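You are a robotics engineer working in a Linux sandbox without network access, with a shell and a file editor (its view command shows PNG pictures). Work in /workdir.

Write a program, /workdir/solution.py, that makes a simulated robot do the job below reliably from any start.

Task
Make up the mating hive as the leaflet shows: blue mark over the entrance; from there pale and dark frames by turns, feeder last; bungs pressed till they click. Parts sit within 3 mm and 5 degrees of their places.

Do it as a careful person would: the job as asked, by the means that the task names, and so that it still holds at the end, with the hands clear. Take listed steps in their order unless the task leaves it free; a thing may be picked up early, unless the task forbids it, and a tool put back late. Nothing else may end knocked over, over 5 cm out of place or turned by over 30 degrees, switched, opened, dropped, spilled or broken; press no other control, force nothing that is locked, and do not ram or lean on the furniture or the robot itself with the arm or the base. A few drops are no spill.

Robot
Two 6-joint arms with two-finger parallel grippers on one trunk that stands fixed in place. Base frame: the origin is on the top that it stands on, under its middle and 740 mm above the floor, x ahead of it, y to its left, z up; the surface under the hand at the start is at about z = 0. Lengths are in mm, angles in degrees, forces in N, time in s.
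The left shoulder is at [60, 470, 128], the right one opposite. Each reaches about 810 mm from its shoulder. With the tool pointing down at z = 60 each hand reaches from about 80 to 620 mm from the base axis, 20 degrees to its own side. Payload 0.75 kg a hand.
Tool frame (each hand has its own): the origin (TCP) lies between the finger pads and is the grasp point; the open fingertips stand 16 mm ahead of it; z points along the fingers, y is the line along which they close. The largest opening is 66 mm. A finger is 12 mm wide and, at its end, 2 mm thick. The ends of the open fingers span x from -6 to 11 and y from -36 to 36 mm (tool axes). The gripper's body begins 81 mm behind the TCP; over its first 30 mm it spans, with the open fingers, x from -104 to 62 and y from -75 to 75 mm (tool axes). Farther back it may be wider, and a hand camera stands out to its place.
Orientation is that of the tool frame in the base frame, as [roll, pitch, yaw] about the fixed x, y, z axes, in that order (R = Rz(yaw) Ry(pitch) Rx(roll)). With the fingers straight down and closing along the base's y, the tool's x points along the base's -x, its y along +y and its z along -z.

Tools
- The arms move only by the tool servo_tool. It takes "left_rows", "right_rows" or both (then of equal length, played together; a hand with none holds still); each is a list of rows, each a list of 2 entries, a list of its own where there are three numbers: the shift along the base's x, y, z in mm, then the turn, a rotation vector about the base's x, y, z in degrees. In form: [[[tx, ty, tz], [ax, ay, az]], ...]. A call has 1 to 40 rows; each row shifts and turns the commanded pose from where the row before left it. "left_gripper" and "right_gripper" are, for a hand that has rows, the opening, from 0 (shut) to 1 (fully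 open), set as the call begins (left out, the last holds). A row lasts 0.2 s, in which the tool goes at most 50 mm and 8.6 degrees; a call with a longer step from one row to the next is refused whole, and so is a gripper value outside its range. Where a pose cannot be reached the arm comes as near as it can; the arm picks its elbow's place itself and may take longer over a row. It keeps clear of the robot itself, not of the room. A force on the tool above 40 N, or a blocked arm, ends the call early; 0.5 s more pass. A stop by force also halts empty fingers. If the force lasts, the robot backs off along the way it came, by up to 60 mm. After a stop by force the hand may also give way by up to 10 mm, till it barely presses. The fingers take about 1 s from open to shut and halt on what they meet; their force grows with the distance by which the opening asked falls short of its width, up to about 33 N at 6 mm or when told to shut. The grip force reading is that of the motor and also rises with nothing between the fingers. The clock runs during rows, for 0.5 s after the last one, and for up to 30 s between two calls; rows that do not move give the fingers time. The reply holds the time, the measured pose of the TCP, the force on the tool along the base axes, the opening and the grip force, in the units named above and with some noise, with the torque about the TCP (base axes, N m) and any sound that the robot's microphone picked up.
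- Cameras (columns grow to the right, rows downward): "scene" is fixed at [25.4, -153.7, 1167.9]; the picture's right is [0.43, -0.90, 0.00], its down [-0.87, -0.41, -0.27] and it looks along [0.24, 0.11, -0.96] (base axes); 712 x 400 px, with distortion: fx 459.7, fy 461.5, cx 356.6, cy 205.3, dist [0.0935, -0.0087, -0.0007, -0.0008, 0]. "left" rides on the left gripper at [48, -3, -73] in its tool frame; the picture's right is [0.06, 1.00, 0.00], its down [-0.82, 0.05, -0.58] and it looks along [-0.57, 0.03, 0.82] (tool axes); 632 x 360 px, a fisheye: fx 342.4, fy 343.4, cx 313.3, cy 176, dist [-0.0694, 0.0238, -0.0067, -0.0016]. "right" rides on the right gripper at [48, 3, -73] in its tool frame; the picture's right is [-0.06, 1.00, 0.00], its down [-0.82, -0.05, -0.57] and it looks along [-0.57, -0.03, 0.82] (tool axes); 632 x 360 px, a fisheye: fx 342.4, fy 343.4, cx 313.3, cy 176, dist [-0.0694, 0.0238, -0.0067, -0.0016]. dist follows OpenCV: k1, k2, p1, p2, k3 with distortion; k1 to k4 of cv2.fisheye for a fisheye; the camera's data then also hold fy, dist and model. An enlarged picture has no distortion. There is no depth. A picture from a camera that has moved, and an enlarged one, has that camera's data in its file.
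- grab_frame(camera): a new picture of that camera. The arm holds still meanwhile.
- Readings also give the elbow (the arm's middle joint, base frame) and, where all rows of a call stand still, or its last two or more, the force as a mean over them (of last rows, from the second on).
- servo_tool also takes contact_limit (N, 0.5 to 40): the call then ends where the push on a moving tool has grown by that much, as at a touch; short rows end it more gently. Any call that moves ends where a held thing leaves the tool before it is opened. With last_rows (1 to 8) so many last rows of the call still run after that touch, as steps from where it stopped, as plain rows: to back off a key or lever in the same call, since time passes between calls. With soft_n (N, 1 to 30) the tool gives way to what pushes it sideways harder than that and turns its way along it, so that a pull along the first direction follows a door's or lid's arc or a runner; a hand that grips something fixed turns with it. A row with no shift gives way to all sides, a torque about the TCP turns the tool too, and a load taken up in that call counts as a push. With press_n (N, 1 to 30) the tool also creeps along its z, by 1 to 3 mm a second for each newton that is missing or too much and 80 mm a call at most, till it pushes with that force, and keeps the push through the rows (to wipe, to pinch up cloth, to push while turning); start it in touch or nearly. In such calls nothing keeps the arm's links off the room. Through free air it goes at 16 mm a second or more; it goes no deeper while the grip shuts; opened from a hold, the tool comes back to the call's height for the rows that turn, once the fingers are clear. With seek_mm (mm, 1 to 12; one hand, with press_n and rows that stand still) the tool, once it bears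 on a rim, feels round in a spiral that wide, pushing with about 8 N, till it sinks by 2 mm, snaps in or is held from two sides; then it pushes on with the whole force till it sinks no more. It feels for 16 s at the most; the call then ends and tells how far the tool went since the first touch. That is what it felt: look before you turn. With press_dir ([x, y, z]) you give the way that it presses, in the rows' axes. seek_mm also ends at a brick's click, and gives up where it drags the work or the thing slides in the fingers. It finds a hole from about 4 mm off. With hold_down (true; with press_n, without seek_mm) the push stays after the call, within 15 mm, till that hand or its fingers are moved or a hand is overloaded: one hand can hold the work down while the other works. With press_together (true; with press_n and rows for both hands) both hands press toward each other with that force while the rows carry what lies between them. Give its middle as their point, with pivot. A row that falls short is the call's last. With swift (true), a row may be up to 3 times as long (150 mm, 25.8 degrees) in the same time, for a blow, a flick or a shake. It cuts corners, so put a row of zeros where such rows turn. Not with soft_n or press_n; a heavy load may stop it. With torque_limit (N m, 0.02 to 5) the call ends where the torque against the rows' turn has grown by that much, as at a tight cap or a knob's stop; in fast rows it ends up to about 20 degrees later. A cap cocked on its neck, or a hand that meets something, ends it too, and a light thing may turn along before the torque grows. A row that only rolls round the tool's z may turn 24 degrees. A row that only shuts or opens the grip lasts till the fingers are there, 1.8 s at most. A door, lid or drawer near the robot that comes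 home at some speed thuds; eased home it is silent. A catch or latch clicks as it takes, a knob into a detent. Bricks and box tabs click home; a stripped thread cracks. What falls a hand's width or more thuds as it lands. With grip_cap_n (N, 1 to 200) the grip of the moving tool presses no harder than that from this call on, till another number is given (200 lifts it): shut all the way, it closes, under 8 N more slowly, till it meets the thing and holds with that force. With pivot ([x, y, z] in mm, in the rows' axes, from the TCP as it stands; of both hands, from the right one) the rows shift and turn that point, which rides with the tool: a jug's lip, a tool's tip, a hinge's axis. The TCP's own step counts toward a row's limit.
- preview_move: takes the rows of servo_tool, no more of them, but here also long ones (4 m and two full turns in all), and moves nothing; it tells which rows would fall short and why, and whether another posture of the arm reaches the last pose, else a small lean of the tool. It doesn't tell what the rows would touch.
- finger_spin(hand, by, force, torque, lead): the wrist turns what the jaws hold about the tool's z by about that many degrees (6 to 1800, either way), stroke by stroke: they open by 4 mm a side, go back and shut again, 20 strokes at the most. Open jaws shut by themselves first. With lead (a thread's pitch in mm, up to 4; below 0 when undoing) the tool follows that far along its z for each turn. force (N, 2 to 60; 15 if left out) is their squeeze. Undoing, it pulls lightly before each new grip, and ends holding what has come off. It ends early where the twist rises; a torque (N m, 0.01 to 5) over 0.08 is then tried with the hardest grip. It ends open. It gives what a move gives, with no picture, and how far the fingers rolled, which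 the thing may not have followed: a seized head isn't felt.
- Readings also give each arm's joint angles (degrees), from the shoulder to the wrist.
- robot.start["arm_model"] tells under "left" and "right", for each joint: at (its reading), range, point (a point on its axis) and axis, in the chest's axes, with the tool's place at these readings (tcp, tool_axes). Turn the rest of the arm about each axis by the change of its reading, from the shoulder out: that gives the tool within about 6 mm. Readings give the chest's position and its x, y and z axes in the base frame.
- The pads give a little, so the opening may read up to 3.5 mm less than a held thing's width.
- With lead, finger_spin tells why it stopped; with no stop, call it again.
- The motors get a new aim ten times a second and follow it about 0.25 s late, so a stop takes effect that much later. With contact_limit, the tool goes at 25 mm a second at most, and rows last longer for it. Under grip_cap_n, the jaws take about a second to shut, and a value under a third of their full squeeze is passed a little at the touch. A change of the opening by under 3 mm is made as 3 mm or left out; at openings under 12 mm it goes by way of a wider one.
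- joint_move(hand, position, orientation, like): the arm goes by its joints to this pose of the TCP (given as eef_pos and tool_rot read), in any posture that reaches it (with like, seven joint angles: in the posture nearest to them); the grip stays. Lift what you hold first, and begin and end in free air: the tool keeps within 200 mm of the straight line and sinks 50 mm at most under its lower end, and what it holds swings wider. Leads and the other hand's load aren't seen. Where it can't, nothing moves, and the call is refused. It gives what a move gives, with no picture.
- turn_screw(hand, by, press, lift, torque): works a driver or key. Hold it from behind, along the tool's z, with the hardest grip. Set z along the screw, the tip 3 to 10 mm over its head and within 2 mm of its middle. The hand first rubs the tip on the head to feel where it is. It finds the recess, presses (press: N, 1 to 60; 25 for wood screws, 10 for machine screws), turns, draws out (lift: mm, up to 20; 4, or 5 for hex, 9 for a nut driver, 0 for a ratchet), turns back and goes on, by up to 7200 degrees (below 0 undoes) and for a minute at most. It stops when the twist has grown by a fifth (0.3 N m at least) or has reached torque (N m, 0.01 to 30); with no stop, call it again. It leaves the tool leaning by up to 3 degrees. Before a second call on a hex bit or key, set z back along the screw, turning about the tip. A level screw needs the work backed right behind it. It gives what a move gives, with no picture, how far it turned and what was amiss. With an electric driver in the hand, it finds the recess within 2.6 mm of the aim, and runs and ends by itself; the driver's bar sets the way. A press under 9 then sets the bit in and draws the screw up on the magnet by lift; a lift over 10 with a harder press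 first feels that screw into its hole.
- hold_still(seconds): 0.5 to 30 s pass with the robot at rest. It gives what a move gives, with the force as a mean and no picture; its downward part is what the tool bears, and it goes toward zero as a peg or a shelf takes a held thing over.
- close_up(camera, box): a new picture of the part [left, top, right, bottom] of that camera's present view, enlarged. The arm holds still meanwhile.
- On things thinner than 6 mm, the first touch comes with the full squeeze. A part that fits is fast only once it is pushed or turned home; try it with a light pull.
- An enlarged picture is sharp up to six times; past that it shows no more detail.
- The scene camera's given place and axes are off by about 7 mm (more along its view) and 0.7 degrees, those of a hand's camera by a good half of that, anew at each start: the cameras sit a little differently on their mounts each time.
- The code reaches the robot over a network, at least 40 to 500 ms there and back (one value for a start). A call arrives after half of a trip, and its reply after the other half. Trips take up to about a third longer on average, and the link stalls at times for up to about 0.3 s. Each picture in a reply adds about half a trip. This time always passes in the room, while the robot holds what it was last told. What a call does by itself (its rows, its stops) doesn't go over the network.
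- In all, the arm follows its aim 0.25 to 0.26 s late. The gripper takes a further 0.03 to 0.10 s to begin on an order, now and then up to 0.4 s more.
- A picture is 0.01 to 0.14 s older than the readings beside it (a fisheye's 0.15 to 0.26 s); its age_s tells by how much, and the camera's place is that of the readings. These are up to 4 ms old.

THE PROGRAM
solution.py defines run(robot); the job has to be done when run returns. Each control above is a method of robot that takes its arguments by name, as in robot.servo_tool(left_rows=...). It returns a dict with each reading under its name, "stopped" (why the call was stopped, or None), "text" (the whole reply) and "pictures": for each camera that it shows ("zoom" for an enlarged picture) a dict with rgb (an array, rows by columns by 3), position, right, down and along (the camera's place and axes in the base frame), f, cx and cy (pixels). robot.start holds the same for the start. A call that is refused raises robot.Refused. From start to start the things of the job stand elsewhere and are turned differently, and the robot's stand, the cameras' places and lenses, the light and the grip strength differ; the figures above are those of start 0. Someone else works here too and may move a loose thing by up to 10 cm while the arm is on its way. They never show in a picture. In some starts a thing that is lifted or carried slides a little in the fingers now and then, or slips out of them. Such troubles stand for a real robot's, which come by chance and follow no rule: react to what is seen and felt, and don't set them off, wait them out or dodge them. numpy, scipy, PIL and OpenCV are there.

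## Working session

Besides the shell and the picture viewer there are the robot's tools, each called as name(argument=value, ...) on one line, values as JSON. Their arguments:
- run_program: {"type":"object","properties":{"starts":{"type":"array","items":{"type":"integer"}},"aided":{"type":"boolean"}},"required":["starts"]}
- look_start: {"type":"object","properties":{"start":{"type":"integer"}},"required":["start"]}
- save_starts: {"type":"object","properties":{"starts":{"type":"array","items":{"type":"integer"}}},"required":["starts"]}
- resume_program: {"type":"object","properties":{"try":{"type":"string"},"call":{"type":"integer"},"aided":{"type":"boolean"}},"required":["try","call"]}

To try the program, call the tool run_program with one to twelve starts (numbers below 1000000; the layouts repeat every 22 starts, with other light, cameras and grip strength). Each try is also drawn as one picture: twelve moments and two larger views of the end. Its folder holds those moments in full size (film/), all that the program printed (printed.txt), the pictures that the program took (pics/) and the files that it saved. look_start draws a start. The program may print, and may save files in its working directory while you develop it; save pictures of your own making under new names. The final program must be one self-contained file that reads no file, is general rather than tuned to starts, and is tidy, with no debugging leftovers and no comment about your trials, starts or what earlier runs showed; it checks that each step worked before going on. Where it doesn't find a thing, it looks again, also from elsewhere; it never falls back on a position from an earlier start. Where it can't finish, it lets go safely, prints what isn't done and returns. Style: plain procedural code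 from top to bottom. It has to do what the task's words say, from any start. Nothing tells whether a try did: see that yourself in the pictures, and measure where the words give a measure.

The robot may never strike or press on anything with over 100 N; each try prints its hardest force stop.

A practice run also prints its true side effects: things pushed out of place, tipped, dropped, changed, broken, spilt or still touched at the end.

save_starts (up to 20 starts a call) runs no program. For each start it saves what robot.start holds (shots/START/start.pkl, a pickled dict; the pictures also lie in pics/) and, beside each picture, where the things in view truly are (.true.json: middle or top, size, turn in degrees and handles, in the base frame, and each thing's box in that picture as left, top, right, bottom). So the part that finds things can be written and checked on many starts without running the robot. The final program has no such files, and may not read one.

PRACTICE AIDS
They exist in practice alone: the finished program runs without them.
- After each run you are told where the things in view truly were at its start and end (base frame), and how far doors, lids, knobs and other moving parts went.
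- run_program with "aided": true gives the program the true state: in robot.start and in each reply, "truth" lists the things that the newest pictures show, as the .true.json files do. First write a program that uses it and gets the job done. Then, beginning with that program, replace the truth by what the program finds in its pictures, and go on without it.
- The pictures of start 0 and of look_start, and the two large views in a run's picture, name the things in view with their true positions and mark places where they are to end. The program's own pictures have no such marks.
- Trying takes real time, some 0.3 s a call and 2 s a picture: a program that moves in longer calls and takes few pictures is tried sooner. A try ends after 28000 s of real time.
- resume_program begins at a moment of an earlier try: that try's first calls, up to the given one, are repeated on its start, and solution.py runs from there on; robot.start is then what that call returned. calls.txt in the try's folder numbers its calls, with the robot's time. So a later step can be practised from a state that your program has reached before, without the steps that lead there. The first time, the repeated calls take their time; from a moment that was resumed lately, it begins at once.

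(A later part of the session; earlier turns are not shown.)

```bash
cd /workdir; cat src/a_poses* src/b_shapes* src/c_arms* src/e_parts*
```

```text
from contextlib import suppress
from functools import cache
from itertools import product
from types import SimpleNamespace

import cv2
import numpy as np
from scipy.linalg import block_diag, eigvalsh
from scipy.optimize import linprog
from scipy.sparse.csgraph import dijkstra
from scipy.spatial import KDTree
from scipy.spatial.transform import Rotation

DEG = np.pi / 180


# ---------------------------------------------------------------------------
# Poses: 4 x 4 matrices in mm. A twist is a shift and a turn (radians) about a pose's own origin.
# ---------------------------------------------------------------------------

def pose(place=(0, 0, 0), turn=None):
    out = np.eye(4)
    out[:3, 3] = place
    if turn is not None:
        out[:3, :3] = turn
    return out


def spin(axis, degrees):
    """The turn about a base axis by one angle, or by each of many."""
    i, j = {"x": (1, 2), "y": (2, 0), "z": (0, 1)}[axis]
    out = np.zeros(np.shape(degrees) + (3, 3))
    out[..., 3 - i - j, 3 - i - j] = 1
    out[..., i, i] = out[..., j, j] = np.cos(degrees * DEG)
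    out[..., j, i] = np.sin(degrees * DEG)
    out[..., i, j] = -out[..., j, i]
    return out


def inverse(at):
    return pose(-at[:3, :3].T @ at[:3, 3], at[:3, :3].T)


def carry(at, points):
    return np.asarray(points, float) @ at[:3, :3].T + at[:3, 3]


def nudged(at, twist):
    return pose(at[:3, 3] + twist[:3], Rotation.from_rotvec(twist[3:]).as_matrix() @ at[:3, :3])


def many_nudged(at, twists):
    out = np.tile(np.eye(4), (len(twists), 1, 1))
    out[:, :3, :3] = Rotation.from_rotvec(twists[:, 3:]).as_matrix() @ at[:3, :3]
    out[:, :3, 3] = at[:3, 3] + twists[:, :3]
    return out


def shifted(at, by):
    return pose(at[:3, 3] + by, at[:3, :3])


def twist_to(goal, at):
    return np.r_[goal[:3, 3] - at[:3, 3], Rotation.from_matrix(goal[:3, :3] @ at[:3, :3].T).as_rotvec()]


def gap(one, other):
    """How far two poses are apart, in mm and in degrees."""
    twist = twist_to(one, other)
    return np.linalg.norm(twist[:3]), np.linalg.norm(twist[3:]) / DEG


def yaw_of(at):
    return np.arctan2(at[1, 0], at[0, 0]) / DEG


def unit(vectors):
    return vectors / np.maximum(np.linalg.norm(vectors, axis=-1, keepdims=True), 1e-12)


def spread(shift, turn):
    """Standard deviations of a twist from mm and degrees, each one number or three."""
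    return np.r_[np.broadcast_to(shift, 3), np.broadcast_to(turn, 3) * DEG]


# ---------------------------------------------------------------------------
# Shapes: unions of boxes (which may taper upward), with points along their visible edges.
# ---------------------------------------------------------------------------

FACES = [(0, 3, 2, 1), (4, 5, 6, 7), (0, 1, 5, 4), (1, 2, 6, 5), (2, 3, 7, 6), (3, 0, 4, 7)]
EDGES = [(0, 1, 0, 2), (1, 2, 0, 3), (2, 3, 0, 4), (3, 0, 0, 5), (4, 5, 1, 2), (5, 6, 1, 3),
         (6, 7, 1, 4), (7, 4, 1, 5), (0, 4, 2, 5), (1, 5, 2, 3), (2, 6, 3, 4), (3, 7, 4, 5)]


def box(x0, x1, y0, y1, z0, z1, taper=(0, 0, 0, 0)):
    """The eight corners of a box whose top is drawn in by taper at its x0, x1, y0 and y1 sides."""
    a, b, c, d = np.broadcast_to(taper, 4)
    return np.array([(x0, y0, z0), (x1, y0, z0), (x1, y1, z0), (x0, y1, z0), (x0 + a, y0 + c, z1),
                     (x1 - b, y0 + c, z1), (x1 - b, y1 - d, z1), (x0 + a, y1 - d, z1)], float)


def mirrored(solids, axes):
    for axis in axes:
        flip = np.where(np.arange(3) == "xyz".index(axis), -1, 1)
        solids = solids + [solid * flip for solid in solids]
    return solids


def planes_of(solids):
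    corners = np.array(solids)[:, FACES]
    normals = unit(np.cross(corners[:, :, 2] - corners[:, :, 0], corners[:, :, 3] - corners[:, :, 1]))
    outward = corners.mean(2) - np.array(solids).mean(1)[:, None]
    normals *= np.sign((normals * outward).sum(-1))[..., None]
    return np.concatenate([normals, -(normals * corners.mean(2)).sum(-1, keepdims=True)], -1)


def depth_in(planes, points):
    """How deep each point lies in the union of the solids; negative outside."""
    return -(planes[..., :3] @ points.T + planes[..., 3:]).max(1).min(0)


def shape(solids, rings=(), drums=(), pitch=5.0):
    """rings are circles (x, y, z, radius); drums are cylinders about z (radius, z0, z1)."""
    points, ways = [np.zeros((0, 3))], [np.zeros((0, 3))]
    planes = planes_of(solids) if solids else None
    for index, solid in enumerate(solids):
        for a, b, one, other in EDGES:
            length = np.linalg.norm(solid[b] - solid[a])
            if length < 3.5:
                continue
            count = max(2, int(round(length / pitch)))
            share = (np.arange(count) + 0.5) / count
            along = solid[a] + share[:, None] * (solid[b] - solid[a])
            first, second = planes[index, one, :3], planes[index, other, :3]
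            filled = sum(depth_in(planes, along + 0.3 * side) > 0 for side in (first - second, second - first, first + second))
            real = filled % 2 == 0
            points.append(along[real])
            ways.append(np.tile((solid[b] - solid[a]) / length, (real.sum(), 1)))
    solids, rings = list(solids), list(rings)
    for radius, z0, z1 in drums:
        rings += [(0, 0, z0, radius), (0, 0, z1, radius)]
        slab = box(-0.966 * radius, 0.966 * radius, -0.258 * radius, 0.258 * radius, z0, z1)
        solids += [slab @ spin("z", angle).T for angle in range(0, 180, 30)]
    for x, y, z, radius in rings:
        angle = np.arange(32) * np.pi / 16
        points.append(np.c_[x + radius * np.cos(angle), y + radius * np.sin(angle), np.full(32, z)])
        ways.append(np.c_[-np.sin(angle), np.cos(angle), np.zeros(32)])
    corners = np.concatenate(solids)
    return {"planes": planes_of(solids), "points": np.concatenate(points), "ways": np.concatenate(ways), "drums": drums,
            "corners": corners, "hull": np.concatenate(points + [corners]), "low": corners.min(0), "high": corners.max(0)}


def apart(ones, others, enough=30.0):
    """The least distance, up to enough, between two lists of shapes with their poses; negative where they overlap."""
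    least = enough
    for one, other in product(ones, others):
        for (form, at), (solid, solid_at) in ((one, other), (other, one)):
            into = inverse(solid_at) @ at
            corners = carry(into, form["corners"])
            if (corners.min(0) > solid["high"] + least).any() or (corners.max(0) < solid["low"] - least).any():
                break
            points = carry(into, form["hull"])
            points = points[((points > solid["low"] - max(least, 0)) & (points < solid["high"] + max(least, 0))).all(1)]
            least = min(least, -depth_in(solid["planes"], points).max(initial=-enough))
    return least


# ---------------------------------------------------------------------------
# The arms' kinematics. Joint angles are in degrees, and the left arm mirrors the right one.
# ---------------------------------------------------------------------------

OTHER = {"left": "right", "right": "left"}
MIRROR = {"left": -1, "right": 1}
UPPER_ARM, UPPER_ARM_BEND, FOREARM, WRIST_TO_TCP = np.hypot(60, 300), np.arctan2(60, 300), 300.0, 200.0
LINKS = ((0, 0, 0), (0, 0, 0), (60, 0, 300), (0, 0, FOREARM), (0, 0, 0), (0, 0, WRIST_TO_TCP))
JOINT_RANGE = np.array([[-175, 175], [-104, 70], [2, 178], [-175, 175], [-105, 126], [-175, 175]], float)


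def shoulder(hand):
    return np.array([60.0, -470.0 * MIRROR[hand], 128.0])


def chain(hand, joints):
    """The pose of each link; the last one is the tool's."""
    at, links = pose(shoulder(hand)), []
    for axis, angle, link in zip("zyyzyz", joints, LINKS):
        at = at @ pose(link, spin(axis, angle * (MIRROR[hand] if axis == "z" else 1)))
        links.append(at)
    return links


def jacobian(hand, joints, point):
    """The twist at a point of the tool for one degree of each joint."""
    links = np.array(chain(hand, joints))
    axes = np.where(np.array([axis == "z" for axis in "zyyzyz"])[:, None], MIRROR[hand] * links[:, :3, 2], links[:, :3, 1])
    return np.c_[np.cross(axes, point - links[:, :3, 3]), axes].T * DEG


def joints_for(hand, tools):
    """The joint angles (elbow up) for one or many tool poses, and the spare reach in mm, which is negative out of reach."""
    x, y, z = np.moveaxis(tools[..., :3, 3] - WRIST_TO_TCP * tools[..., :3, 2] - shoulder(hand), -1, 0)
    heading, far = np.arctan2(y, x), np.sqrt(x * x + y * y + z * z)
    bend = np.arccos(np.clip((far ** 2 - UPPER_ARM ** 2 - FOREARM ** 2) / (2 * UPPER_ARM * FOREARM), -1, 1))
    lean = np.arctan2(np.hypot(x, y), z) - np.arctan2(FOREARM * np.sin(bend), UPPER_ARM + FOREARM * np.cos(bend))
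    rest = spin("y", -(lean + bend) / DEG) @ spin("z", -heading / DEG) @ tools[..., :3, :3]
    sign = MIRROR[hand]
    joints = np.stack([sign * heading, lean - UPPER_ARM_BEND, bend + UPPER_ARM_BEND, sign * np.arctan2(rest[..., 1, 2], rest[..., 0, 2]),
                       np.arccos(np.clip(rest[..., 2, 2], -1, 1)), sign * np.arctan2(rest[..., 2, 1], -rest[..., 2, 0])], -1) / DEG
    leeway = np.minimum(joints - JOINT_RANGE[:, 0], JOINT_RANGE[:, 1] - joints).min(-1) - 5
    return joints, np.minimum.reduce([UPPER_ARM + FOREARM - far, 3 * leeway, 3 * (joints[..., 4] - 15), np.hypot(x, y) - 80])


def hand_turn(heading, lean=0.0):
    """The tool pointing down with its camera looking toward the heading, then leaning its fingers that way by lean."""
    return spin("z", heading) @ spin("y", -lean) @ np.diag([-1.0, 1, -1])


# ---------------------------------------------------------------------------
# Where a hand truly is. The readings are off by errors in the arm's base, its joints and its
# tool; these 18 numbers are learnt from sightings, in which the hand's camera finds its own pose.
# ---------------------------------------------------------------------------

ERROR_DOUBT = np.r_[spread((16, 16, 4), (0.4, 0.4, 1.3)), np.full(6, 3.0), spread(4, 0.5)]


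def base_error(arm):
    return nudged(np.eye(4), arm.errors[:6])


def hand_at(arm, joints=None):
    joints = arm.joints if joints is None else joints
    return base_error(arm) @ chain(arm.hand, joints + arm.errors[6:12])[-1] @ nudged(np.eye(4), arm.errors[12:])


def joints_to(arm, hands):
    """The readings at which the hand truly has these poses, and the spare reach."""
    joints, spare = joints_for(arm.hand, inverse(base_error(arm)) @ hands @ inverse(nudged(np.eye(4), arm.errors[12:])))
    return joints - arm.errors[6:12], spare


def error_slopes(arm, joints):
    """The camera's pose at these readings, and its twist for a unit of each error."""
    hand = hand_at(arm, joints)
    camera = hand @ arm.mount
    slopes = np.zeros((6, 18))
    slopes[:, 6:12] = jacobian(arm.hand, joints + arm.errors[6:12], carry(inverse(base_error(arm)), camera[:3, 3]))
    for first, frame in ((0, np.eye(4)), (12, hand)):
        slopes[:3, first:first + 3] = slopes[3:, first + 3:first + 6] = frame[:3, :3]
        slopes[:3, first + 3:first + 6] = np.cross(frame[:3, :3].T, camera[:3, 3] - frame[:3, 3]).T
    return camera, slopes


def learn_errors(arm):
    """Fits the errors to all sightings; the newest counts most, and one that disagrees with the rest counts little."""
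    for _ in range(5):
        normal, pull = np.diag(ERROR_DOUBT ** -2), -arm.errors * ERROR_DOUBT ** -2
        for age, (joints, seen, covariance) in enumerate(reversed(arm.sightings)):
            camera, slopes = error_slopes(arm, joints)
            miss = twist_to(seen, camera)
            weight = np.linalg.inv(covariance + np.diag(spread(0.2, 0.05) ** 2) * (16 if age else 1))
            weight /= 1 + (miss @ weight @ miss / 20 if age else 0)
            normal, pull = normal + slopes.T @ weight @ slopes, pull + slopes.T @ weight @ miss
        arm.errors = arm.errors + np.linalg.solve(normal, pull)
    arm.covariance = np.linalg.inv(normal)


# ---------------------------------------------------------------------------
# The kit. A part's origin is under the middle of its footprint, and its -x end is the entrance's.
# ---------------------------------------------------------------------------

RACK_Y, RACK_SLOTS, HIVE_SLOTS = -175.0, np.arange(-126, 127, 42.0), np.arange(-78, 79, 26.0)

BOARD = shape([box(-160, 160, -440, 440, 0, 9)] + [side + (0, RACK_Y, 0) for side in mirrored([box(-145, 145, 53, 63, 9, 73.5)], "y")], pitch=7)
FLOOR = shape([box(-119, 119, -65, 65, 0, 12), box(107, 119, -53, 53, 12, 26)] + mirrored(
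    [box(-94, 119, 53, 65, 12, 26), box(-93.5, -88.5, 41, 53, 12, 21)]
    + [box(x - 6.1, x + 6.1, 40.3, 52.5, 12, 30.8) for x in (-68.3, 100.3)]
    + [box(x - 6.1, x + 6.1, 40.3, 52.5, 30.8, 37, 2.4) for x in (-68.3, 100.3)], "y"))
BLOCK = shape([box(-6, 6, -52, 52, 7, 14)] + mirrored([box(-6, 6, 12, 52, 0, 7)], "y"), pitch=2.5)
BODY = shape(mirrored([box(91, 103, -65, 65, 0, 100)], "x") + mirrored(
    [box(-91, 91, 53, 65, 0, 73), box(-91, 91, 60, 65, 73, 100)]
    + [box(x + 9.7, x + 16.3, 53, 60, 73, 82.5, 1.5) for x in HIVE_SLOTS[:-1]], "y"))
FRAME, FEEDER = (shape([box(-8.85, 8.85, -59, 59, 61, 69.6), box(-5.7, 5.7, -15.6, 15.6, 69.6, 85), box(-half, half, -48, 48, 2, 61)], pitch=4)
                 for half in (6.9, 8.8))
COVER = shape([box(-103, 103, -65, 65, 7, 13)] + mirrored([box(95, 103, -65, 65, 13, 35)], "x") + mirrored([box(-95, 95, 57, 65, 13, 35)], "y")
              + mirrored([box(80, 83, 50, 53, 0, 7)], "xy"), rings=[(62, 0, 13, 11.7), (-40, 0, 13, 7.8)])
ROOF_HANDLE = box(-44.5, 44.5, -9.5, 9.5, 25, 46)
ROOF = dict(shape([box(-111.5, 111.5, -73.5, 73.5, 0, 25, 0.8), ROOF_HANDLE]), planes=planes_of(
    [box(-111, 111, -73, 73, 21, 25), ROOF_HANDLE] + mirrored([box(106, 111, -73, 73, 0, 21)], "x") + mirrored([box(-106, 106, 68, 73, 0, 21)], "y")))
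BIG_BUNG = shape([], drums=[(11.5, 0, 6), (15.8, 6, 21.6)])
SMALL_BUNG = shape([], drums=[(7.5, 0, 6), (11.8, 6, 21.6)])

# What the hands keep clear of besides: the table, the leaflet behind the board, the camera's mast and the arms' feet.
TABLE = shape([box(-400, 1000, -900, 900, -50, 0)], pitch=900)
LEAFLET_ROOM = shape([box(172, 420, -330, 330, 0, 275, (95, 95, 0, 0))], pitch=25)
MAST = shape([box(-60, 90, -75, 75, 0, 30), box(-30, 70, -45, 45, 30, 700)], pitch=25)
ARM_FOOT = shape([], drums=[(104, 0, 30), (80, 30, 100), (60, 100, 170)])

# The arm's links, each in its own axes.
UPPER_ARM_LINK = shape([box(-30, 30, -35, 35, 0, 300), box(0, 90, -40, 40, 265, 335)], pitch=20)
FOREARM_LINK = shape([box(-30, 30, -35, 35, 0, 300)], pitch=20)
PALM = shape([box(-26, 40, -76, 76, -106, -80), box(20, 72, -16, 16, -102, -66), box(-105, -20, -25, 25, -145, -100),
              box(-40, 40, -40, 40, -235, -106)], pitch=10)
FINGERTIP = np.array([1.2, 0, 18.6])


@cache
def fingers(width):
    """Both fingers, this far open."""
    y = width / 2
    return shape(mirrored([box(-16, 15, y, y + 16, -18, 18.6, (12, 8.6, 0, 14.4)), box(-28, 28, y, y + 27, -50, -18, (12, 13, 0, 11)),
                           box(-28, 28, y, y + 27, -80, -50)], "y"), pitch=4)


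def finger_outline():
    """The edges by which the fully open fingers stand out in their own camera's picture."""
    corners = np.array(mirrored([box(-15.65, 14.1, 35.95, 48.9, -18.4, 18.65, (11.75, 7.95, -2.9, 14.3))], "y"))
    starts, ends = corners[:, [0, 2, 4]].reshape(-1, 1, 3), corners[:, [4, 6, 5]].reshape(-1, 1, 3)
    points = starts + np.linspace(0.05, 0.95, 14)[:, None] * (ends - starts)
    speck = shape([box(-1, 1, -1, 1, -200, -199)])
    return dict(speck, points=points.reshape(-1, 3), ways=np.broadcast_to(unit(ends - starts), points.shape).reshape(-1, 3))


def pinches(width, points, turn, leans, bite, cost=0.0):
    """Ways to hold a part: the hand's pose in the part's axes, the width between the fingers, and a cost."""
    turns = [turn @ hand_turn(0, lean) for lean in leans]
    return [(pose(point - way @ (FINGERTIP - (0, 0, bite)), way), width, cost) for point in np.array(points, float) for way in turns]


def kind(form, grasps, likenesses, rests, lift, mouth, rolls=()):
    """A kind of part. It looks the same in so many turns about z, and rests in these turns. lift frees it from its place,
    and mouth is the height over its seat at which it may first touch. Close to a wall it may be taken askew by the rolls."""
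    middle, alike = (form["low"] + form["high"]) / 2, [pose(turn=spin("z", 360 * i / likenesses)) for i in range(likenesses)]
    askew = [like @ pose(middle + (0, 0, abs(roll) / 7.5), spin("y", roll)) @ pose(-middle) for roll in rolls for like in alike]
    return SimpleNamespace(form=form, grasps=grasps, lift=lift, mouth=mouth, rests=rests, middle=middle,
                           likenesses=np.array(alike), takings=np.array(alike + askew))


UPRIGHT, ACROSS, BACK = np.eye(3), spin("z", 90), spin("z", 180)
LEANS, ALL_ROUND = np.arange(-45, 46, 5), np.r_[np.arange(-180, 180, 10), -135, -45, 45, 135]
KINDS = {
    "floor": kind(FLOOR, [], 1, [UPRIGHT], 0, 0),
    "block": kind(BLOCK, pinches(12, [(0, 0, 8)], ACROSS, ALL_ROUND, 4.5) + pinches(12, [(0, -25, 8), (0, 25, 8)], ACROSS, ALL_ROUND, 4.5, 1.5)
                  + pinches(14, [(0, -25, 7), (0, 25, 7)], spin("y", 90) @ ACROSS, ALL_ROUND, 1.5, 1.5),
                  2, [UPRIGHT, spin("x", 90), spin("y", 90), spin("y", -90), spin("x", 180)], 40, 16, (-30, -25, -20, -15, -10, 10, 15, 20, 25, 30)),
    "body": kind(BODY, sum((pinches(5, [(0, -62.5, 92), (0, 62.5, 92)], turn, LEANS, 11) + pinches(12, [(-97, 0, 85), (97, 0, 85)], turn @ ACROSS, LEANS, 15, 1.5)
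                            for turn in (UPRIGHT, BACK)), []), 1, [UPRIGHT], 25, 11),
    **{name: kind(form, pinches(31.6, [(0, 0, 79)], UPRIGHT, np.arange(-135, 136, 5), 5), 2, [UPRIGHT, spin("y", 90), spin("y", -90)], 97, 27)
       for name, form in (("frame", FRAME), ("feeder", FEEDER))},
    "cover": kind(COVER, sum((pinches(8, [(0, -61, 26)], turn, LEANS, 8) + pinches(8, [(0, 61, 26)], turn, LEANS, 8)
                              + pinches(8, [(-99, 0, 26), (99, 0, 26)], turn @ ACROSS, LEANS, 8, 1.0) for turn in (UPRIGHT, BACK)), []), 1, [UPRIGHT], 22, 8),
    "big bung": kind(BIG_BUNG, pinches(32, [(0, 0, 16)], UPRIGHT, ALL_ROUND, 4.5) + pinches(32, [(0, 0, 11.5)], UPRIGHT, ALL_ROUND, 3, 1.5), 12, [UPRIGHT, spin("y", 90), spin("y", 180)], 30, 8),
    "small bung": kind(SMALL_BUNG, pinches(24, [(0, 0, 16)], UPRIGHT, ALL_ROUND, 4.5) + pinches(24, [(0, 0, 11.5)], UPRIGHT, ALL_ROUND, 3, 1.5), 12, [UPRIGHT, spin("y", 90), spin("y", 180)], 30, 8),
    "roof": kind(ROOF, pinches(19, [(0, 0, 37)], UPRIGHT, LEANS, 8), 2, [UPRIGHT], 36, 21),
}

# The leaflet's steps in their order: each part's kind and colour, what it sits on, and where.
STEPS = {
    "entrance block": ("block", "pale", "floor", (-80.5, 0, 12)),
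    "body": ("body", "white", "floor", (16, 0, 26.5)),
    "feeder": ("feeder", "pink", "body", (HIVE_SLOTS[6], 0, 12)),
    **{f"dark frame {i + 1}": ("frame", "brown", "body", (x, 0, 12)) for i, x in enumerate(HIVE_SLOTS[1:6:2])},
    **{f"pale frame {i + 1}": ("frame", "pale", "body", (x, 0, 12)) for i, x in enumerate(HIVE_SLOTS[0:6:2])},
    "inner cover": ("cover", "pale", "body", (0, 0, 93)),
    "yellow bung": ("small bung", "yellow", "inner cover", (-40, 0, 7)),
    "red bung": ("big bung", "red", "inner cover", (62, 0, 7)),
    "roof": ("roof", "white", "inner cover", (0, 0, 14.5)),
}
```

```bash
cd /workdir; cat src/f_motion* src/g_plan*
```

```text
# ---------------------------------------------------------------------------
# Moving. Friction stops each joint short of its order, so the order leads the joint
# by an amount that is learnt for each of its two directions.
# ---------------------------------------------------------------------------

FULL_OPENING = 66.0
FRICTION_LEADS = ((-0.17, -2.1, -0.75, -0.2, -0.35, -0.2), (0.17, -0.1, 0.15, 0.2, 0.2, 0.2))
STIFFNESS = np.array([170, 225, 370, 67, 110, 30]) * 1000 * DEG ** 2


class Mishap(Exception):
    """A step did not go as planned; the parts have to be looked at again."""


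def read_tool(reply, hand):
    return pose(reply[hand + "_eef_pos"], Rotation.from_euler("xyz", reply[hand + "_tool_rot"], degrees=True).as_matrix())


def take_readings(job, reply):
    """Notes both arms' joints, refined by the finer reading of the tool's pose, the openings, and any click."""
    job.clicked |= any(sound in str(reply.get("heard")) for sound in ("snap", "click"))
    for hand, arm in job.arms.items():
        joints = np.delete(np.array(reply[hand + "_joint angles"], float), 2)
        tool, grain = chain(hand, joints)[-1], spread(0.1, 0.1)
        slopes = jacobian(hand, joints, tool[:3, 3]) / grain[:, None]
        arm.joints = joints + np.linalg.solve(slopes.T @ slopes + 100 * np.eye(6), slopes.T @ (twist_to(read_tool(reply, hand), tool) / grain))
        arm.width = reply[hand + "_gripper_width"]
    return reply


def new_arm(hand):
    return SimpleNamespace(hand=hand, joints=None, order=None, lead=np.array(FRICTION_LEADS),
                           width=FULL_OPENING, errors=np.zeros(18), covariance=np.diag(ERROR_DOUBT ** 2), sightings=[],
                           given_mount=None, mount=None, lens=None, held=None, grip=None, held_width=None)


def sync_order(job, arm):
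    """Gives the arm a known order where it stands, which rows alone can't do."""
    order = arm.joints + np.mean(FRICTION_LEADS, 0)
    at = chain(arm.hand, order)[-1]
    angles = Rotation.from_matrix(at[:3, :3]).as_euler("xyz", degrees=True)
    take_readings(job, job.robot.joint_move(hand=arm.hand, position=list(at[:3, 3]), orientation=list(angles), like=list(np.insert(order, 2, 0))))
    arm.order, arm.lead = order, np.array(FRICTION_LEADS)


def send(job, arm, orders, **options):
    """Plays joint orders as rows of servo_tool, and returns the last reply."""
    tools = [chain(arm.hand, order)[-1] for order in [arm.order, *orders]]
    rows = []
    for twist in map(twist_to, tools[1:], tools):
        parts = int(max(np.linalg.norm(twist[:3]) / 48, np.linalg.norm(twist[3:]) / DEG / 8.3)) + 1
        rows += [[list(twist[:3] / parts), list(twist[3:] / DEG / parts)]] * parts
    for first in range(0, len(rows), 40):
        reply = take_readings(job, job.robot.servo_tool(**{arm.hand + "_rows": rows[first:first + 40]}, **options))
        if reply["stopped"]:
            arm.order = arm.joints
            raise Mishap(f"the {arm.hand} arm was stopped")
    arm.order = orders[-1]
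    return reply


def set_opening(job, arm, width):
    return send(job, arm, [arm.order], **{arm.hand + "_gripper": width / FULL_OPENING})


def drive(job, arm, path, pace=30.0, free=True, **options):
    """Follows a path of joints from rest to rest, at up to pace mm a row. In free air it also learns the leads."""
    path = np.array(path)
    tools = [chain(arm.hand, joints)[-1] for joints in path]
    lengths = np.cumsum([0] + [max(np.multiply(gap(a, b), (1, 5))) + 1e-6 for a, b in zip(tools, tools[1:])])
    share = np.linspace(0, 1, int(1.6 * lengths[-1] / pace) + 3)
    steps = np.stack([np.interp(lengths[-1] * (1 - np.cos(np.pi * share)) / 2, lengths, column) for column in path.T], 1)
    moving, onward = np.ptp(path, axis=0) > 0.04, np.diff(steps, axis=0) > 0
    leads = np.where(moving, np.where(onward, arm.lead[1], arm.lead[0]), arm.order - path[0])
    reply = send(job, arm, steps + np.r_[leads[:1], leads], **options)
    for joint in np.flatnonzero(moving & free):
        side = int(onward[-1, joint])
        change = 0.8 * (arm.order[joint] - arm.joints[joint] - arm.lead[side, joint])
        arm.lead[side, joint] += change
        arm.lead[1 - side, joint] += change * 0.7 * (lengths[-1] > 20)
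    return reply


def glide(job, arm, goal, pace=12.0, free=True):
    """Moves the hand along a straight line."""
    start = hand_at(arm)
    shares = np.linspace(0, 1, int(max(np.multiply(gap(goal, start), (1, 4))) / 10) + 2)
    path, spare = joints_to(arm, many_nudged(start, shares[:, None] * twist_to(goal, start)))
    if spare[1:].min() < -4 or np.abs(np.diff(path, axis=0)).max() > 30:
        raise Mishap(f"the {arm.hand} arm can't reach along its line")
    return drive(job, arm, path, pace, free)


def settle(job, arm, goal, point=FINGERTIP, within=(0.6, 0.6, 1.5), free=True):
    """Corrects the hand's pose until a point that rides with it is near enough to where it should be."""
    for corrections in range(5):
        at = hand_at(arm)
        miss = np.abs(carry(at, point) - carry(goal, point))
        if (miss < within).all() and gap(at, goal)[1] < 0.6:
            break
        if corrections > 1 and miss.max() > 4.5:
            raise Mishap(f"the {arm.hand} hand is held up")
        glide(job, arm, goal, 8, free)


def bear_down(job, arm, point, forces):
    """Pushes straight down at a point with each force in turn, to just past a click. Each joint is ordered as far on as it yields."""
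    per_newton = -jacobian(arm.hand, arm.joints + arm.errors[6:12], point)[2] / STIFFNESS
    ease = arm.joints + arm.lead.mean(0) + np.clip(20 * per_newton, -1, 1) * np.ptp(arm.lead, axis=0) / 2
    since_click = 0
    for force in forces:
        reply = send(job, arm, np.linspace(arm.order, ease + force * per_newton, 3)[1:])
        since_click += job.clicked
        if since_click > 1 or reply[arm.hand + "_force"][2] > 34:
            break


def relax(job, arm):
    send(job, arm, np.linspace(arm.order, arm.joints + arm.lead.mean(0), 3)[1:])


# ---------------------------------------------------------------------------
# Planning: clear routes, places to look from, and which hand holds a part how.
# ---------------------------------------------------------------------------

APPROACH = 55.0
CRUISING_HEIGHT = 140.0
REST_JOINTS, PARKED_JOINTS = np.array([[5.0, -15, 85, 0, 100, 0], [-35, -15, 85, 0, 100, 0]])


def known(job, but=()):
    return [(thing.form, thing.at) for name, thing in job.things.items() if name not in but]


def obstacles(job, but=()):
    fixed = [(TABLE, np.eye(4)), (MAST, np.eye(4))]
    fixed += [(ARM_FOOT, base_error(arm) @ pose(shoulder(hand) * (1, 1, 0))) for hand, arm in job.arms.items()]
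    if "board" in job.things:
        fixed.append((LEAFLET_ROOM, job.things["board"].at))
    return fixed + known(job, but)


def hand_shapes(arm, at, width=None):
    held = [(arm.held.form, at @ arm.grip)] if arm.held else []
    return [(fingers(round(arm.width if width is None else width)), at), (PALM, at)] + held


def arm_shapes(arm, joints=None):
    """The upper arm, the forearm, the hand and what it holds."""
    joints = arm.joints if joints is None else joints
    links = chain(arm.hand, joints + arm.errors[6:12])
    return [(UPPER_ARM_LINK, links[1]), (FOREARM_LINK, links[2])] + hand_shapes(arm, hand_at(arm, joints))


def room_around(job, arm, joints, enough=20.0):
    """How far the arm is from the things, and, with a wider berth, from the other arm."""
    shapes = arm_shapes(arm, joints)
    things = apart(shapes[1:], obstacles(job, but=[arm.held.name] if arm.held else []), enough)
    return min(things, apart(shapes, arm_shapes(job.arms[OTHER[arm.hand]]), enough + 25) - 25)


def raised(arm, joints, height):
    """The joints for the hand that much higher, drawn toward the shoulder as far as the reach asks."""
    at = shifted(hand_at(arm, joints), (0, 0, height))
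    inward = unit((shoulder(arm.hand) - carry(at, (0, 0, -WRIST_TO_TCP))) * (1, 1, 0))
    options, spare = joints_to(arm, np.array([shifted(at, inward * by) for by in range(0, 200, 20)]))
    return options[np.argmax(spare > 8)] if (spare > 8).any() else joints


def route(job, arm, goal):
    """Corners in joint space by which the arm gets to the goal without coming near anything. An empty hand keeps above all loose things."""
    start, random = arm.joints, np.random.default_rng(len(arm.sightings))
    ends = [(hand_at(arm, joints), room_around(job, arm, joints)) for joints in (start, goal)]
    strays = np.linspace(start, goal, 200) + random.normal(size=(200, 6)) * (20, 15, 25, 20, 20, 40) - (0, 10, 10, 0, 0, 0)
    strays = np.clip(strays, (-100, -60, 25, -100, 25, -165), (130, 60, 150, 100, 115, 165))
    corners = [start, goal] + [raised(arm, joints, height) for joints in (start, (start + goal) / 2, goal) for height in (50, 100, 170)]
    corners = np.array(corners + [joints for joints in strays if hand_at(arm, joints)[2, 2] < -0.6])
    lengths = np.abs(corners[:, None] - corners) @ (9, 9, 6, 3, 4, 2)

    def roomy(joints):
        at = hand_at(arm, joints)
        high = at[2, 3] >= min([CRUISING_HEIGHT] + [end[2, 3] - 10 + 0.5 * np.linalg.norm((at - end)[:2, 3]) for end, _ in ends])
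        return (high or arm.held) and room_around(job, arm, joints) >= min([20] + [room - 1.5 + 0.12 * sum(gap(at, end)) for end, room in ends])

    @cache
    def clear(a, b):
        between = np.linspace(corners[a], corners[b], int(lengths[a, b] / 25) + 2)[1:]
        return all(map(roomy, random.permutation(between)))

    costs = lengths + 300
    for _ in range(600):
        totals, onward = dijkstra(costs, indices=1, return_predecessors=True)
        if np.isinf(totals[0]):
            break
        path = [0]
        while path[-1] != 1:
            path.append(onward[path[-1]])
        blocked = next((leg for leg in [*zip(path, path), *zip(path, path[1:])] if not clear(*leg)), None)
        if not blocked:
            return corners[path]
        a, b = blocked if blocked[0] != blocked[1] else (blocked[0], slice(None))
        costs[a, b] = costs[b, a] = np.inf
    raise Mishap(f"the {arm.hand} arm has no clear way")


def viewpoint(job, arm, sights, avoid=(), across=None):
    """The joints from which the arm's camera best sees these shapes, clear of the shapes to avoid and not along the line across."""
    target = carry(sights[0][1], (sights[0][0]["low"] + sights[0][0]["high"]) / 2)
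    hands = []
    for heading, lean, distance in product(range(0, 360, 20), (-25, -10, 5, 20), (220, 280, 350)):
        turn = hand_turn(heading, lean)
        hands.append(pose(target - turn @ carry(arm.mount, (0, 0, distance)), turn))
    options, spare = joints_to(arm, np.array(hands))
    screens = obstacles(job, but=[name for name, thing in job.things.items() if any(thing.at is at for _, at in sights)])
    best = (-np.inf, None)
    for joints in [arm.joints, *options[spare > 12]]:
        shapes, camera = arm_shapes(arm, joints), hand_at(arm, joints) @ arm.mount
        offset = carry(inverse(camera), target)
        value = -np.linalg.norm(offset) / 700 - np.hypot(*offset[:2]) / 300 - np.abs(joints - arm.joints).sum() / 2500
        value += 0.1 * (joints is arm.joints) - (0 if across is None else 0.4 * (camera[:3, 2] @ across) ** 2)
        if value + 0.6 > best[0] and apart(shapes[1:], screens + list(sights), 45) > 40 and apart(shapes, avoid, 70) > 65:
            seen = [len(outline(arm.lens, camera, form, at, screens + list(avoid[:4]))[0]) / len(form["points"]) for form, at in sights]
            best = max(best, (value + min(np.mean(seen), 0.6), joints), key=lambda choice: choice[0])
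    return best[1]


def resting_places(job, thing, origin):
    """Poses in which a part can be set down on the way, to be taken up again differently."""
    board, others = job.things["board"].at, obstacles(job, but=[thing.name, "board"])[1:]
    if thing.hangs:
        return rack_slots(job)
    spots = []
    for x, y in [*product(range(-260, 101, 40), range(-400, 401, 40)), carry(inverse(board) @ origin, thing.kind.middle)[:2]]:
        inside = min(160 - abs(x), 440 - abs(y))
        spot = carry(board, (x, y, 9 if inside > 0 else 0))
        if abs(inside) > 35 and spot[0] > 150:
            free = apart([(SMALL_BUNG, pose(spot))], others + [(BOARD, shifted(board, (0, 0, -20)))], 150)
            spots.append((free - 0.15 * np.linalg.norm(spot - thing.at[:3, 3]), spot))
    chosen = [spots[-1][1]]
    for _, spot in sorted(spots, key=lambda choice: -choice[0]):
        if len(chosen) < 5 and all(np.linalg.norm(spot - other) > 90 for other in chosen[1:]):
            chosen.append(spot)
    rests = thing.kind.rests[:2]
    return [rest_on(thing.kind, spot, spin("z", yaw) @ rest) for spot in chosen for rest in rests for yaw in range(0, 360, 30)]


def rest_on(part, spot, turn):
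    """The pose of a part so turned, with its middle over the spot."""
    return pose(spot - (turn @ part.middle) * (1, 1, 0) - (0, 0, (part.form["corners"] @ turn[2]).min()), turn)


def hold_costs(arm, hands, lift):
    """A quick cost for each pose of the hand, which is infinite out of reach or in the table."""
    backed, lifted = hands.copy(), hands.copy()
    backed[..., :3, 3] -= APPROACH * hands[..., :3, 2]
    lifted[..., 2, 3] += lift
    (joints, spare), (upper, spare_lifted) = joints_to(arm, hands), joints_to(arm, lifted)
    spare = np.minimum.reduce([spare, spare_lifted, joints_to(arm, backed)[1]])
    lowest = (hands[..., 2, :3] @ PALM["corners"].T).min(-1) + hands[..., 2, 3]
    lean, look = (np.arccos(np.clip(-hands[..., 2, :3] @ way, -1, 1)) / DEG for way in ((0, 0, 1), arm.mount[:3, 2]))
    cost = 25 / (np.maximum(spare, 0) + 2) + (lean / 45) ** 2 + (look / 80) ** 2 + 30 * hands[..., 2, 1] ** 2 + (joints[..., 5] / 200) ** 2
    return np.where((spare > 2) & (lowest > 3) & (lean < 62) & (np.abs(upper - joints).max(-1) < 60), cost, np.inf)


def opening_for(width):
    return min(width + 12, FULL_OPENING)


def meets_itself(job, arm, at):
    """Whether the robot would refuse this pose for being too near its own foot."""
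    if np.linalg.norm((at[:3, 3] - shoulder(arm.hand))[:2]) > 270:
        return False
    path = np.r_[np.linspace(arm.order, REST_JOINTS, 3), np.linspace(REST_JOINTS, joints_to(arm, shifted(at, (0, 0, -5)))[0], 5)[1:]]
    tools = [chain(arm.hand, joints)[-1] for joints in path]
    rows = [[list(twist[:3]), list(twist[3:] / DEG)] for twist in map(twist_to, tools[1:], tools)]
    return "no clear posture" in job.robot.preview_move(**{arm.hand + "_rows": rows})["text"]


def crowding(job, arm, thing, place, at, width, in_hand=False):
    """The cost of the hand's nearness to other things while it holds a part there; infinite where it would touch them."""
    others, backed = obstacles(job, but=[thing.name]) + ([] if in_hand else [(thing.form, place)]), at @ pose((0, 0, -APPROACH))
    tips = 2 * in_hand + min(apart([(fingers(round(opening_for(width))), at @ pose((0, 0, -back)))], others, 4) for back in (0, 12, 30))
    if tips < 1:
        return np.inf
    palm = 2 * in_hand + min(apart([(PALM, at), (PALM, backed)], others, 22), 5 + apart([(fingers(FULL_OPENING), backed)], others, 17))
    return np.inf if palm < 7 or meets_itself(job, arm, at) else 1.5 / tips + (max(22 - palm, 0) / 4) ** 3


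def plan_move(job, thing, goal):
    """The first move of the cheapest way to get a part to its goal: the arm, its grasp and width, and where it sets the part down."""
    part, arms = thing.kind, list(job.arms.values())
    holder = next((arm for arm in arms if arm.held is thing), None)
    grasps = part.grasps + ([(inverse(holder.grip), holder.width, 0)] if holder else [])
    held_as, widths, extras = (np.array(column) for column in zip(*grasps))
    in_hand = (arms.index(holder) + 1) * len(grasps) - 1 if holder else None
    origin = thing.home if holder else thing.at
    extras = np.tile(extras, 2) + 4 * np.array([thing.setbacks.count(hold) for hold in range(2 * len(grasps))])
    for most_moves in (1, 4):
        places = [origin, goal] + (resting_places(job, thing, origin) if most_moves > 1 else [])
        poses = [place @ (part.likenesses if index or holder else part.takings) for index, place in enumerate(places)]
        table = [np.concatenate([hold_costs(arm, alike @ held_as[:, None], part.lift) for arm in arms]) for alike in poses]
        for index, place in enumerate(places[2:], 2):
            if apart([(thing.form, shifted(place, (0, 0, 9)))], obstacles(job, but=[thing.name]), 9) < (0 if thing.hangs else 8):
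                table[index][:] = np.inf
        best, checked = np.array([costs.min(1) for costs in table]), set()
        for _ in range(3000):
            steps = cheapest_moves(best, extras, most_moves, in_hand)
            steps = [(place, hold, table[place][hold].argmin()) for place, hold in steps]
            hands = [poses[place][like] @ held_as[hold % len(grasps)] for place, hold, like in steps]
            unchecked = [(step, at) for step, at in zip(steps, hands) if step not in checked]
            if not unchecked:
                break
            (place, hold, like), at = unchecked[0]
            table[place][hold, like] += crowding(job, arms[hold // len(grasps)], thing, places[place], at, widths[hold % len(grasps)], hold == in_hand)
            best[place, hold] = table[place][hold].min()
            checked.add((place, hold, like))
        if steps and not unchecked:
            down = 0 if holder else 1
            place, hold, like = steps[down]
            return SimpleNamespace(arm=arms[hold // len(grasps)], width=widths[hold % len(grasps)], grasp=inverse(thing.at) @ hands[0],
                                   like_grasp=held_as[hold % len(grasps)], place=poses[place][like], hand=hands[down], hold=hold, last=place == 1)
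    raise Mishap(f"no hand can bring the {thing.name} to its place")


def cheapest_moves(costs, extras, most_moves, first_hold):
    """The places and holds, in turn taking up and setting down, that lead from place 0 (or from a hold) to place 1."""
    at_place, trail, outcomes = np.where(np.arange(len(costs)) == 0, 0, np.inf), [], []
    for move in range(most_moves):
        taking = at_place[:, None] + costs
        holding = taking.min(0) + extras + 10
        if move == 0 and first_hold is not None:
            holding = np.where(np.arange(len(holding)) == first_hold, 0, np.inf)
        at_place = (holding + costs).min(1)
        trail.append((taking.argmin(0), (holding + costs).argmin(1)))
        outcomes.append(at_place[1])
    steps, place = [], 1
    for sources, holds in reversed(trail[:np.argmin(outcomes) + 1] if np.isfinite(min(outcomes)) else []):
        steps = [(sources[holds[place]], holds[place]), (place, holds[place])] + steps
        place = sources[holds[place]]
    return steps[first_hold is not None:]
```

```bash
cd /workdir; cat src/j_work* src/k_job*
```

```text
# ---------------------------------------------------------------------------
# Taking a part up and setting it down.
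# ---------------------------------------------------------------------------

def backed(at, by=APPROACH):
    return at @ pose((0, 0, -by))


def turned_like(part, at, other):
    """Of the poses in which a part looks as it does at this one, the nearest to another."""
    return min(at @ part.likenesses, key=lambda alike: gap(alike, other)[1])


def distrust(job, thing):
    """Has a part looked for again, as it may have been seen in error."""
    thing.false_places.append(carry(thing.at, thing.kind.middle))
    del job.things[thing.name]


def post_watcher(job, thing, move):
    """Moves the other arm out of the way, to where it can watch the part being set down. Returns it if it can."""
    arm, other = move.arm, job.arms[OTHER[move.arm.hand]]
    stations = [shifted(move.hand, (0, 0, thing.kind.mouth + 6)), shifted(move.hand, (0, 0, thing.kind.lift + 20)), backed(move.hand)]
    if not arm.held:
        stations += [thing.at @ move.grasp, backed(thing.at @ move.grasp), shifted(thing.at @ move.grasp, (0, 0, thing.kind.lift))]
    avoid = sum((arm_shapes(arm, joints_to(arm, at)[0])[:4] for at in stations), [])
    sights = [(thing.form, shifted(move.place, (0, 0, thing.kind.mouth + 6)))]
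    joints = viewpoint(job, other, sights, avoid, (move.hand @ arm.mount)[:3, 2])
    goal = REST_JOINTS if joints is None else joints
    if goal is not other.joints:
        if apart(arm_shapes(other, goal), arm_shapes(arm), 70) < 60:
            travel(job, arm, REST_JOINTS)
        travel(job, other, goal)
    return None if joints is None else other


def check_hold(arm, width):
    if not max(width - 4, width / 2) < arm.width < width + 5:
        raise Mishap(f"the {arm.hand} hand doesn't hold the part")


def approach(job, thing, move):
    """Brings the hand near the part and finds it there anew. Returns False if the move has to be planned again."""
    arm, planned = move.arm, thing.at
    travel(job, arm, joints_to(arm, backed(planned @ move.grasp))[0])
    if not locate(job, hand_view(job, arm), thing, 130, 0.27):
        distrust(job, thing)
        return False
    thing.at = turned_like(thing.kind, thing.at, planned)
    if thing.form["drums"]:
        swing = Rotation.align_vectors([thing.at[:3, 2]], [planned[:3, 2]])[0].as_matrix()
        thing.at[:3, :3] = swing @ planned[:3, :3]
    shift, turn = gap(thing.at @ move.grasp, planned @ move.grasp)
    return shift < 8 and turn < 6


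def take(job, thing, move):
    """Grips the part and lifts it."""
    arm, goal = move.arm, thing.at @ move.grasp
    set_opening(job, arm, opening_for(move.width))
    glide(job, arm, backed(goal, 22), 16)
    settle(job, arm, backed(goal, 22), within=(1.5, 1.5, 3))
    glide(job, arm, goal, 8)
    settle(job, arm, goal, within=(1, 1, 1))
    set_opening(job, arm, 0)
    check_hold(arm, move.width)
    slip = inverse(hand_at(arm)) @ goal
    arm.held, arm.held_width, thing.home = thing, arm.width, thing.at
    arm.grip = pose(slip[:3, 3] * (1, 0, 1)) @ inverse(move.like_grasp)
    glide(job, arm, shifted(hand_at(arm), (0, 0, thing.kind.lift)), 12)
    check_hold(arm, move.width)


def line_up(job, move, watcher, offset, within):
    """Looks at the held part, and brings it to this offset from its place."""
    arm = move.arm
    check_hold(arm, arm.held_width)
    examine_held(job, arm, watcher)
    if max(gap(move.place @ inverse(arm.grip), move.hand)) > 9:
        raise Mishap(f"the {arm.held.name} has slid in the fingers")
    settle(job, arm, shifted(move.place @ inverse(arm.grip), offset), carry(arm.grip, arm.held.kind.middle), within)


def lower(job, arm, goal, height):
    """Lowers the hand step by step from that height until it lags behind, and returns how far it stays above the goal."""
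    for aim in np.linspace(height, 0, int(height / 6) + 2)[1:]:
        glide(job, arm, shifted(goal, (0, 0, aim)), 6, free=False)
        if hand_at(arm)[2, 3] - goal[2, 3] > aim + 6:
            break
    else:
        bear_down(job, arm, carry(hand_at(arm), FINGERTIP), [3])
    return hand_at(arm)[2, 3] - goal[2, 3]


def let_go(job, arm):
    """Opens the fingers a little with the arm at ease, and draws them back."""
    arm.held.at, at = hand_at(arm) @ arm.grip, hand_at(arm)
    relax(job, arm)
    arm.held = None
    set_opening(job, arm, opening_for(arm.width))
    glide(job, arm, backed(at), 14)


def put(job, move, watcher):
    """Carries the held part to its place, lines it up by sight, lowers it and lets go. Where it catches, it is tried a little aside."""
    arm, thing = move.arm, move.arm.held
    part, low = thing.kind, thing.kind.mouth + 6
    travel(job, arm, joints_to(arm, shifted(move.hand, (0, 0, part.lift)))[0])
    if part.lift > low + 24:
        line_up(job, move, watcher, (0, 0, part.lift), (2, 2, 4))
    for aside in ((0, 0), (0, 0), (0, 0.8), (0, -0.8), (1, 0), (-1, 0)):
        glide(job, arm, shifted(move.place @ inverse(arm.grip), (*aside, low)), 14)
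        line_up(job, move, watcher, (*aside, low - 1), (0.5, 0.5, 3))
        proud = lower(job, arm, shifted(move.place @ inverse(arm.grip), (*aside, 0)), low - 1)
        if thing.form["drums"] and move.last and proud < 7:
            bear_down(job, arm, carry(hand_at(arm), FINGERTIP), (6, 10, 14))
        if proud < (7 if thing.form["drums"] else 2.5):
            return let_go(job, arm)
    raise Mishap(f"the {thing.name} doesn't go down into its place")


def press_home(job, arm, bung):
    """Presses a bung that stands in its hole with the shut fingertips, until it clicks."""
    turn, top = hand_at(arm)[:3, :3], carry(bung.at, (0, 0, 22))
    tip = min((FINGERTIP + (side, 0, 0) for side in (-4, 4)), key=lambda corner: turn[2] @ corner)
    touch = pose(top - turn @ tip, turn)
    set_opening(job, arm, 0)
    glide(job, arm, shifted(touch, (0, 0, 10)), 14)
    settle(job, arm, shifted(touch, (0, 0, 6)), within=(2, 2, 3))
    glide(job, arm, touch, 5, free=False)
    bear_down(job, arm, top, range(4, 60, 4))
    relax(job, arm)
    glide(job, arm, backed(shifted(touch, (0, 0, 10))), 14)


# ---------------------------------------------------------------------------
# The job.
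# ---------------------------------------------------------------------------

def begin(robot):
    job = SimpleNamespace(robot=robot, arms={hand: new_arm(hand) for hand in OTHER}, things={}, balances={}, clicked=False, mark_seen=False,
                          parts={name: new_thing(name, *step[:2]) for name, step in STEPS.items()},
                          scene_lens=make_view(robot.start["pictures"]["scene"]))
    job.scene_camera = job.scene_lens["given"]
    take_readings(job, robot.start)
    for hand, arm in job.arms.items():
        view = make_view(robot.start["pictures"][hand])
        arm.given_mount, arm.order = inverse(read_tool(robot.start, hand)) @ view["given"], arm.joints + arm.lead.mean(0)
        find_mount(arm, [view])
    return job


def survey(job):
    """Finds the board and all parts, and calibrates the arms."""
    for arm in job.arms.values():
        travel(job, arm, PARKED_JOINTS)
        sync_order(job, arm)
    for heading in (-35, 5, 45):
        for arm in job.arms.values():
            travel(job, arm, np.r_[heading, PARKED_JOINTS[1:]])
        view = scene_view(job)
        if find_board(job, view):
            break
    else:
        raise Mishap("can't find the hive's floor")
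    search_view(job, view, job.parts.values(), 0.3)
    calibrate(job)
    seek(job, list(job.parts.values()))


def place_of(job, thing):
    support, offset = STEPS[thing.name][2:]
    return job.things[support].at @ pose(offset)


def in_place(job, thing, proud=0.0):
    """Whether a part is in its place. A bung may stand proud by so much."""
    goal, middle = turned_like(thing.kind, place_of(job, thing), thing.at), pose(thing.kind.middle)
    if thing.form["drums"]:
        x, y, z = (inverse(goal) @ thing.at)[:3, 3]
        return np.hypot(x, y) < 2.5 and -3 < z < 2.3 + proud and thing.at[:3, 2] @ goal[:3, 2] > np.cos((8 + 2 * proud) * DEG)
    shift, turn = gap(thing.at @ middle, goal @ middle)
    return shift < 2.6 and turn < 4


def inspect(job, thing, arm, watcher):
    """Finds a part that a hand has just left; seated, unless another pose fits clearly better. If it isn't there, it counts as lost."""
    views = two_views(job, arm, watcher)
    score = examine(job, views, thing, 2.5, 2.5)
    if not (score or locate(job, views[0], thing, 130, 0.27)):
        del job.things[thing.name]
        return False
    loose, seat = thing.at, turned_like(thing.kind, place_of(job, thing), thing.at)
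    if score and not thing.form["drums"] and max(gap(loose, seat)) < 7:
        thing.at = seat
        if examine(job, views, thing, (0.6, 0.6, 0.3), (0.2, 0.2, 0.5)) < score - 0.12:
            thing.at = loose
    return True


def advance(job, thing):
    """Moves a part once, to its place or to where it can be gripped better. Returns whether it is then seen to be in place."""
    seek(job, [thing])
    move = plan_move(job, thing, place_of(job, thing))
    arm, watcher = move.arm, post_watcher(job, thing, move)
    if not arm.held and not approach(job, thing, move):
        return False
    thing.setbacks.append(move.hold)
    if not arm.held and not in_place(job, thing, proud=6):
        job.clicked = False
        take(job, thing, move)
    if arm.held:
        put(job, move, watcher)
    if not inspect(job, thing, arm, watcher):
        return False
    if thing.form["drums"] and in_place(job, thing, proud=6):
        press_home(job, arm, thing)
        return job.clicked or (inspect(job, thing, arm, watcher) and in_place(job, thing, proud=-1))
    return in_place(job, thing)


def recover(job):
    """After a mishap: a part that has left the fingers counts as lost, and a hand that is near something draws back."""
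    take_readings(job, job.robot.hold_still(seconds=1))
    for arm in job.arms.values():
        if arm.held and arm.width < arm.held_width / 2:
            job.things.pop(arm.held.name).at = hand_at(arm) @ arm.grip
            arm.held = None
        with suppress(Mishap, job.robot.Refused):
            if room_around(job, arm, arm.joints) < 15:
                if not arm.held:
                    set_opening(job, arm, opening_for(max(arm.width, 20)))
                glide(job, arm, shifted(hand_at(arm), (0, 0, arm.held.kind.lift)) if arm.held else backed(hand_at(arm), 40), free=False)
            sync_order(job, arm)


def install(job, thing):
    """Brings one part to its place, trying again after whatever goes wrong on the way."""
    job.clicked, troubles = False, []
    for _ in range(16):
        try:
            if advance(job, thing):
                thing.firm = thing.form is BODY or thing.form is COVER
                return
        except (Mishap, job.robot.Refused) as mishap:
            troubles.append(str(mishap))
            recover(job)
            if troubles.count(str(mishap)) > 3:
                raise
            if troubles.count(str(mishap)) > 1 and thing.name in job.things and not any(arm.held for arm in job.arms.values()):
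                distrust(job, thing)
    raise Mishap(f"the {thing.name} doesn't come to sit in its place")


def stand_down(job):
    """Sets down whatever a hand still holds, where it came from or else right below, and brings both arms to rest."""
    for arm in job.arms.values():
        with suppress(Mishap, job.robot.Refused):
            if arm.held:
                put(job, plan_move(job, arm.held, arm.held.home), None)
        with suppress(Mishap, job.robot.Refused):
            if arm.held:
                height = carry(hand_at(arm) @ arm.grip, arm.held.form["corners"])[:, 2].min()
                lower(job, arm, shifted(hand_at(arm), (0, 0, -height)), height)
                let_go(job, arm)
    for arm in job.arms.values():
        with suppress(Mishap, job.robot.Refused):
            travel(job, arm, REST_JOINTS)


def run(robot):
    job, steps = begin(robot), list(STEPS)
    try:
        survey(job)
        while steps:
            install(job, job.parts[steps[0]])
            steps.pop(0)
    except (Mishap, robot.Refused) as mishap:
        print(f"Not done: {', '.join(steps)} ({mishap}).")
    stand_down(job)
```

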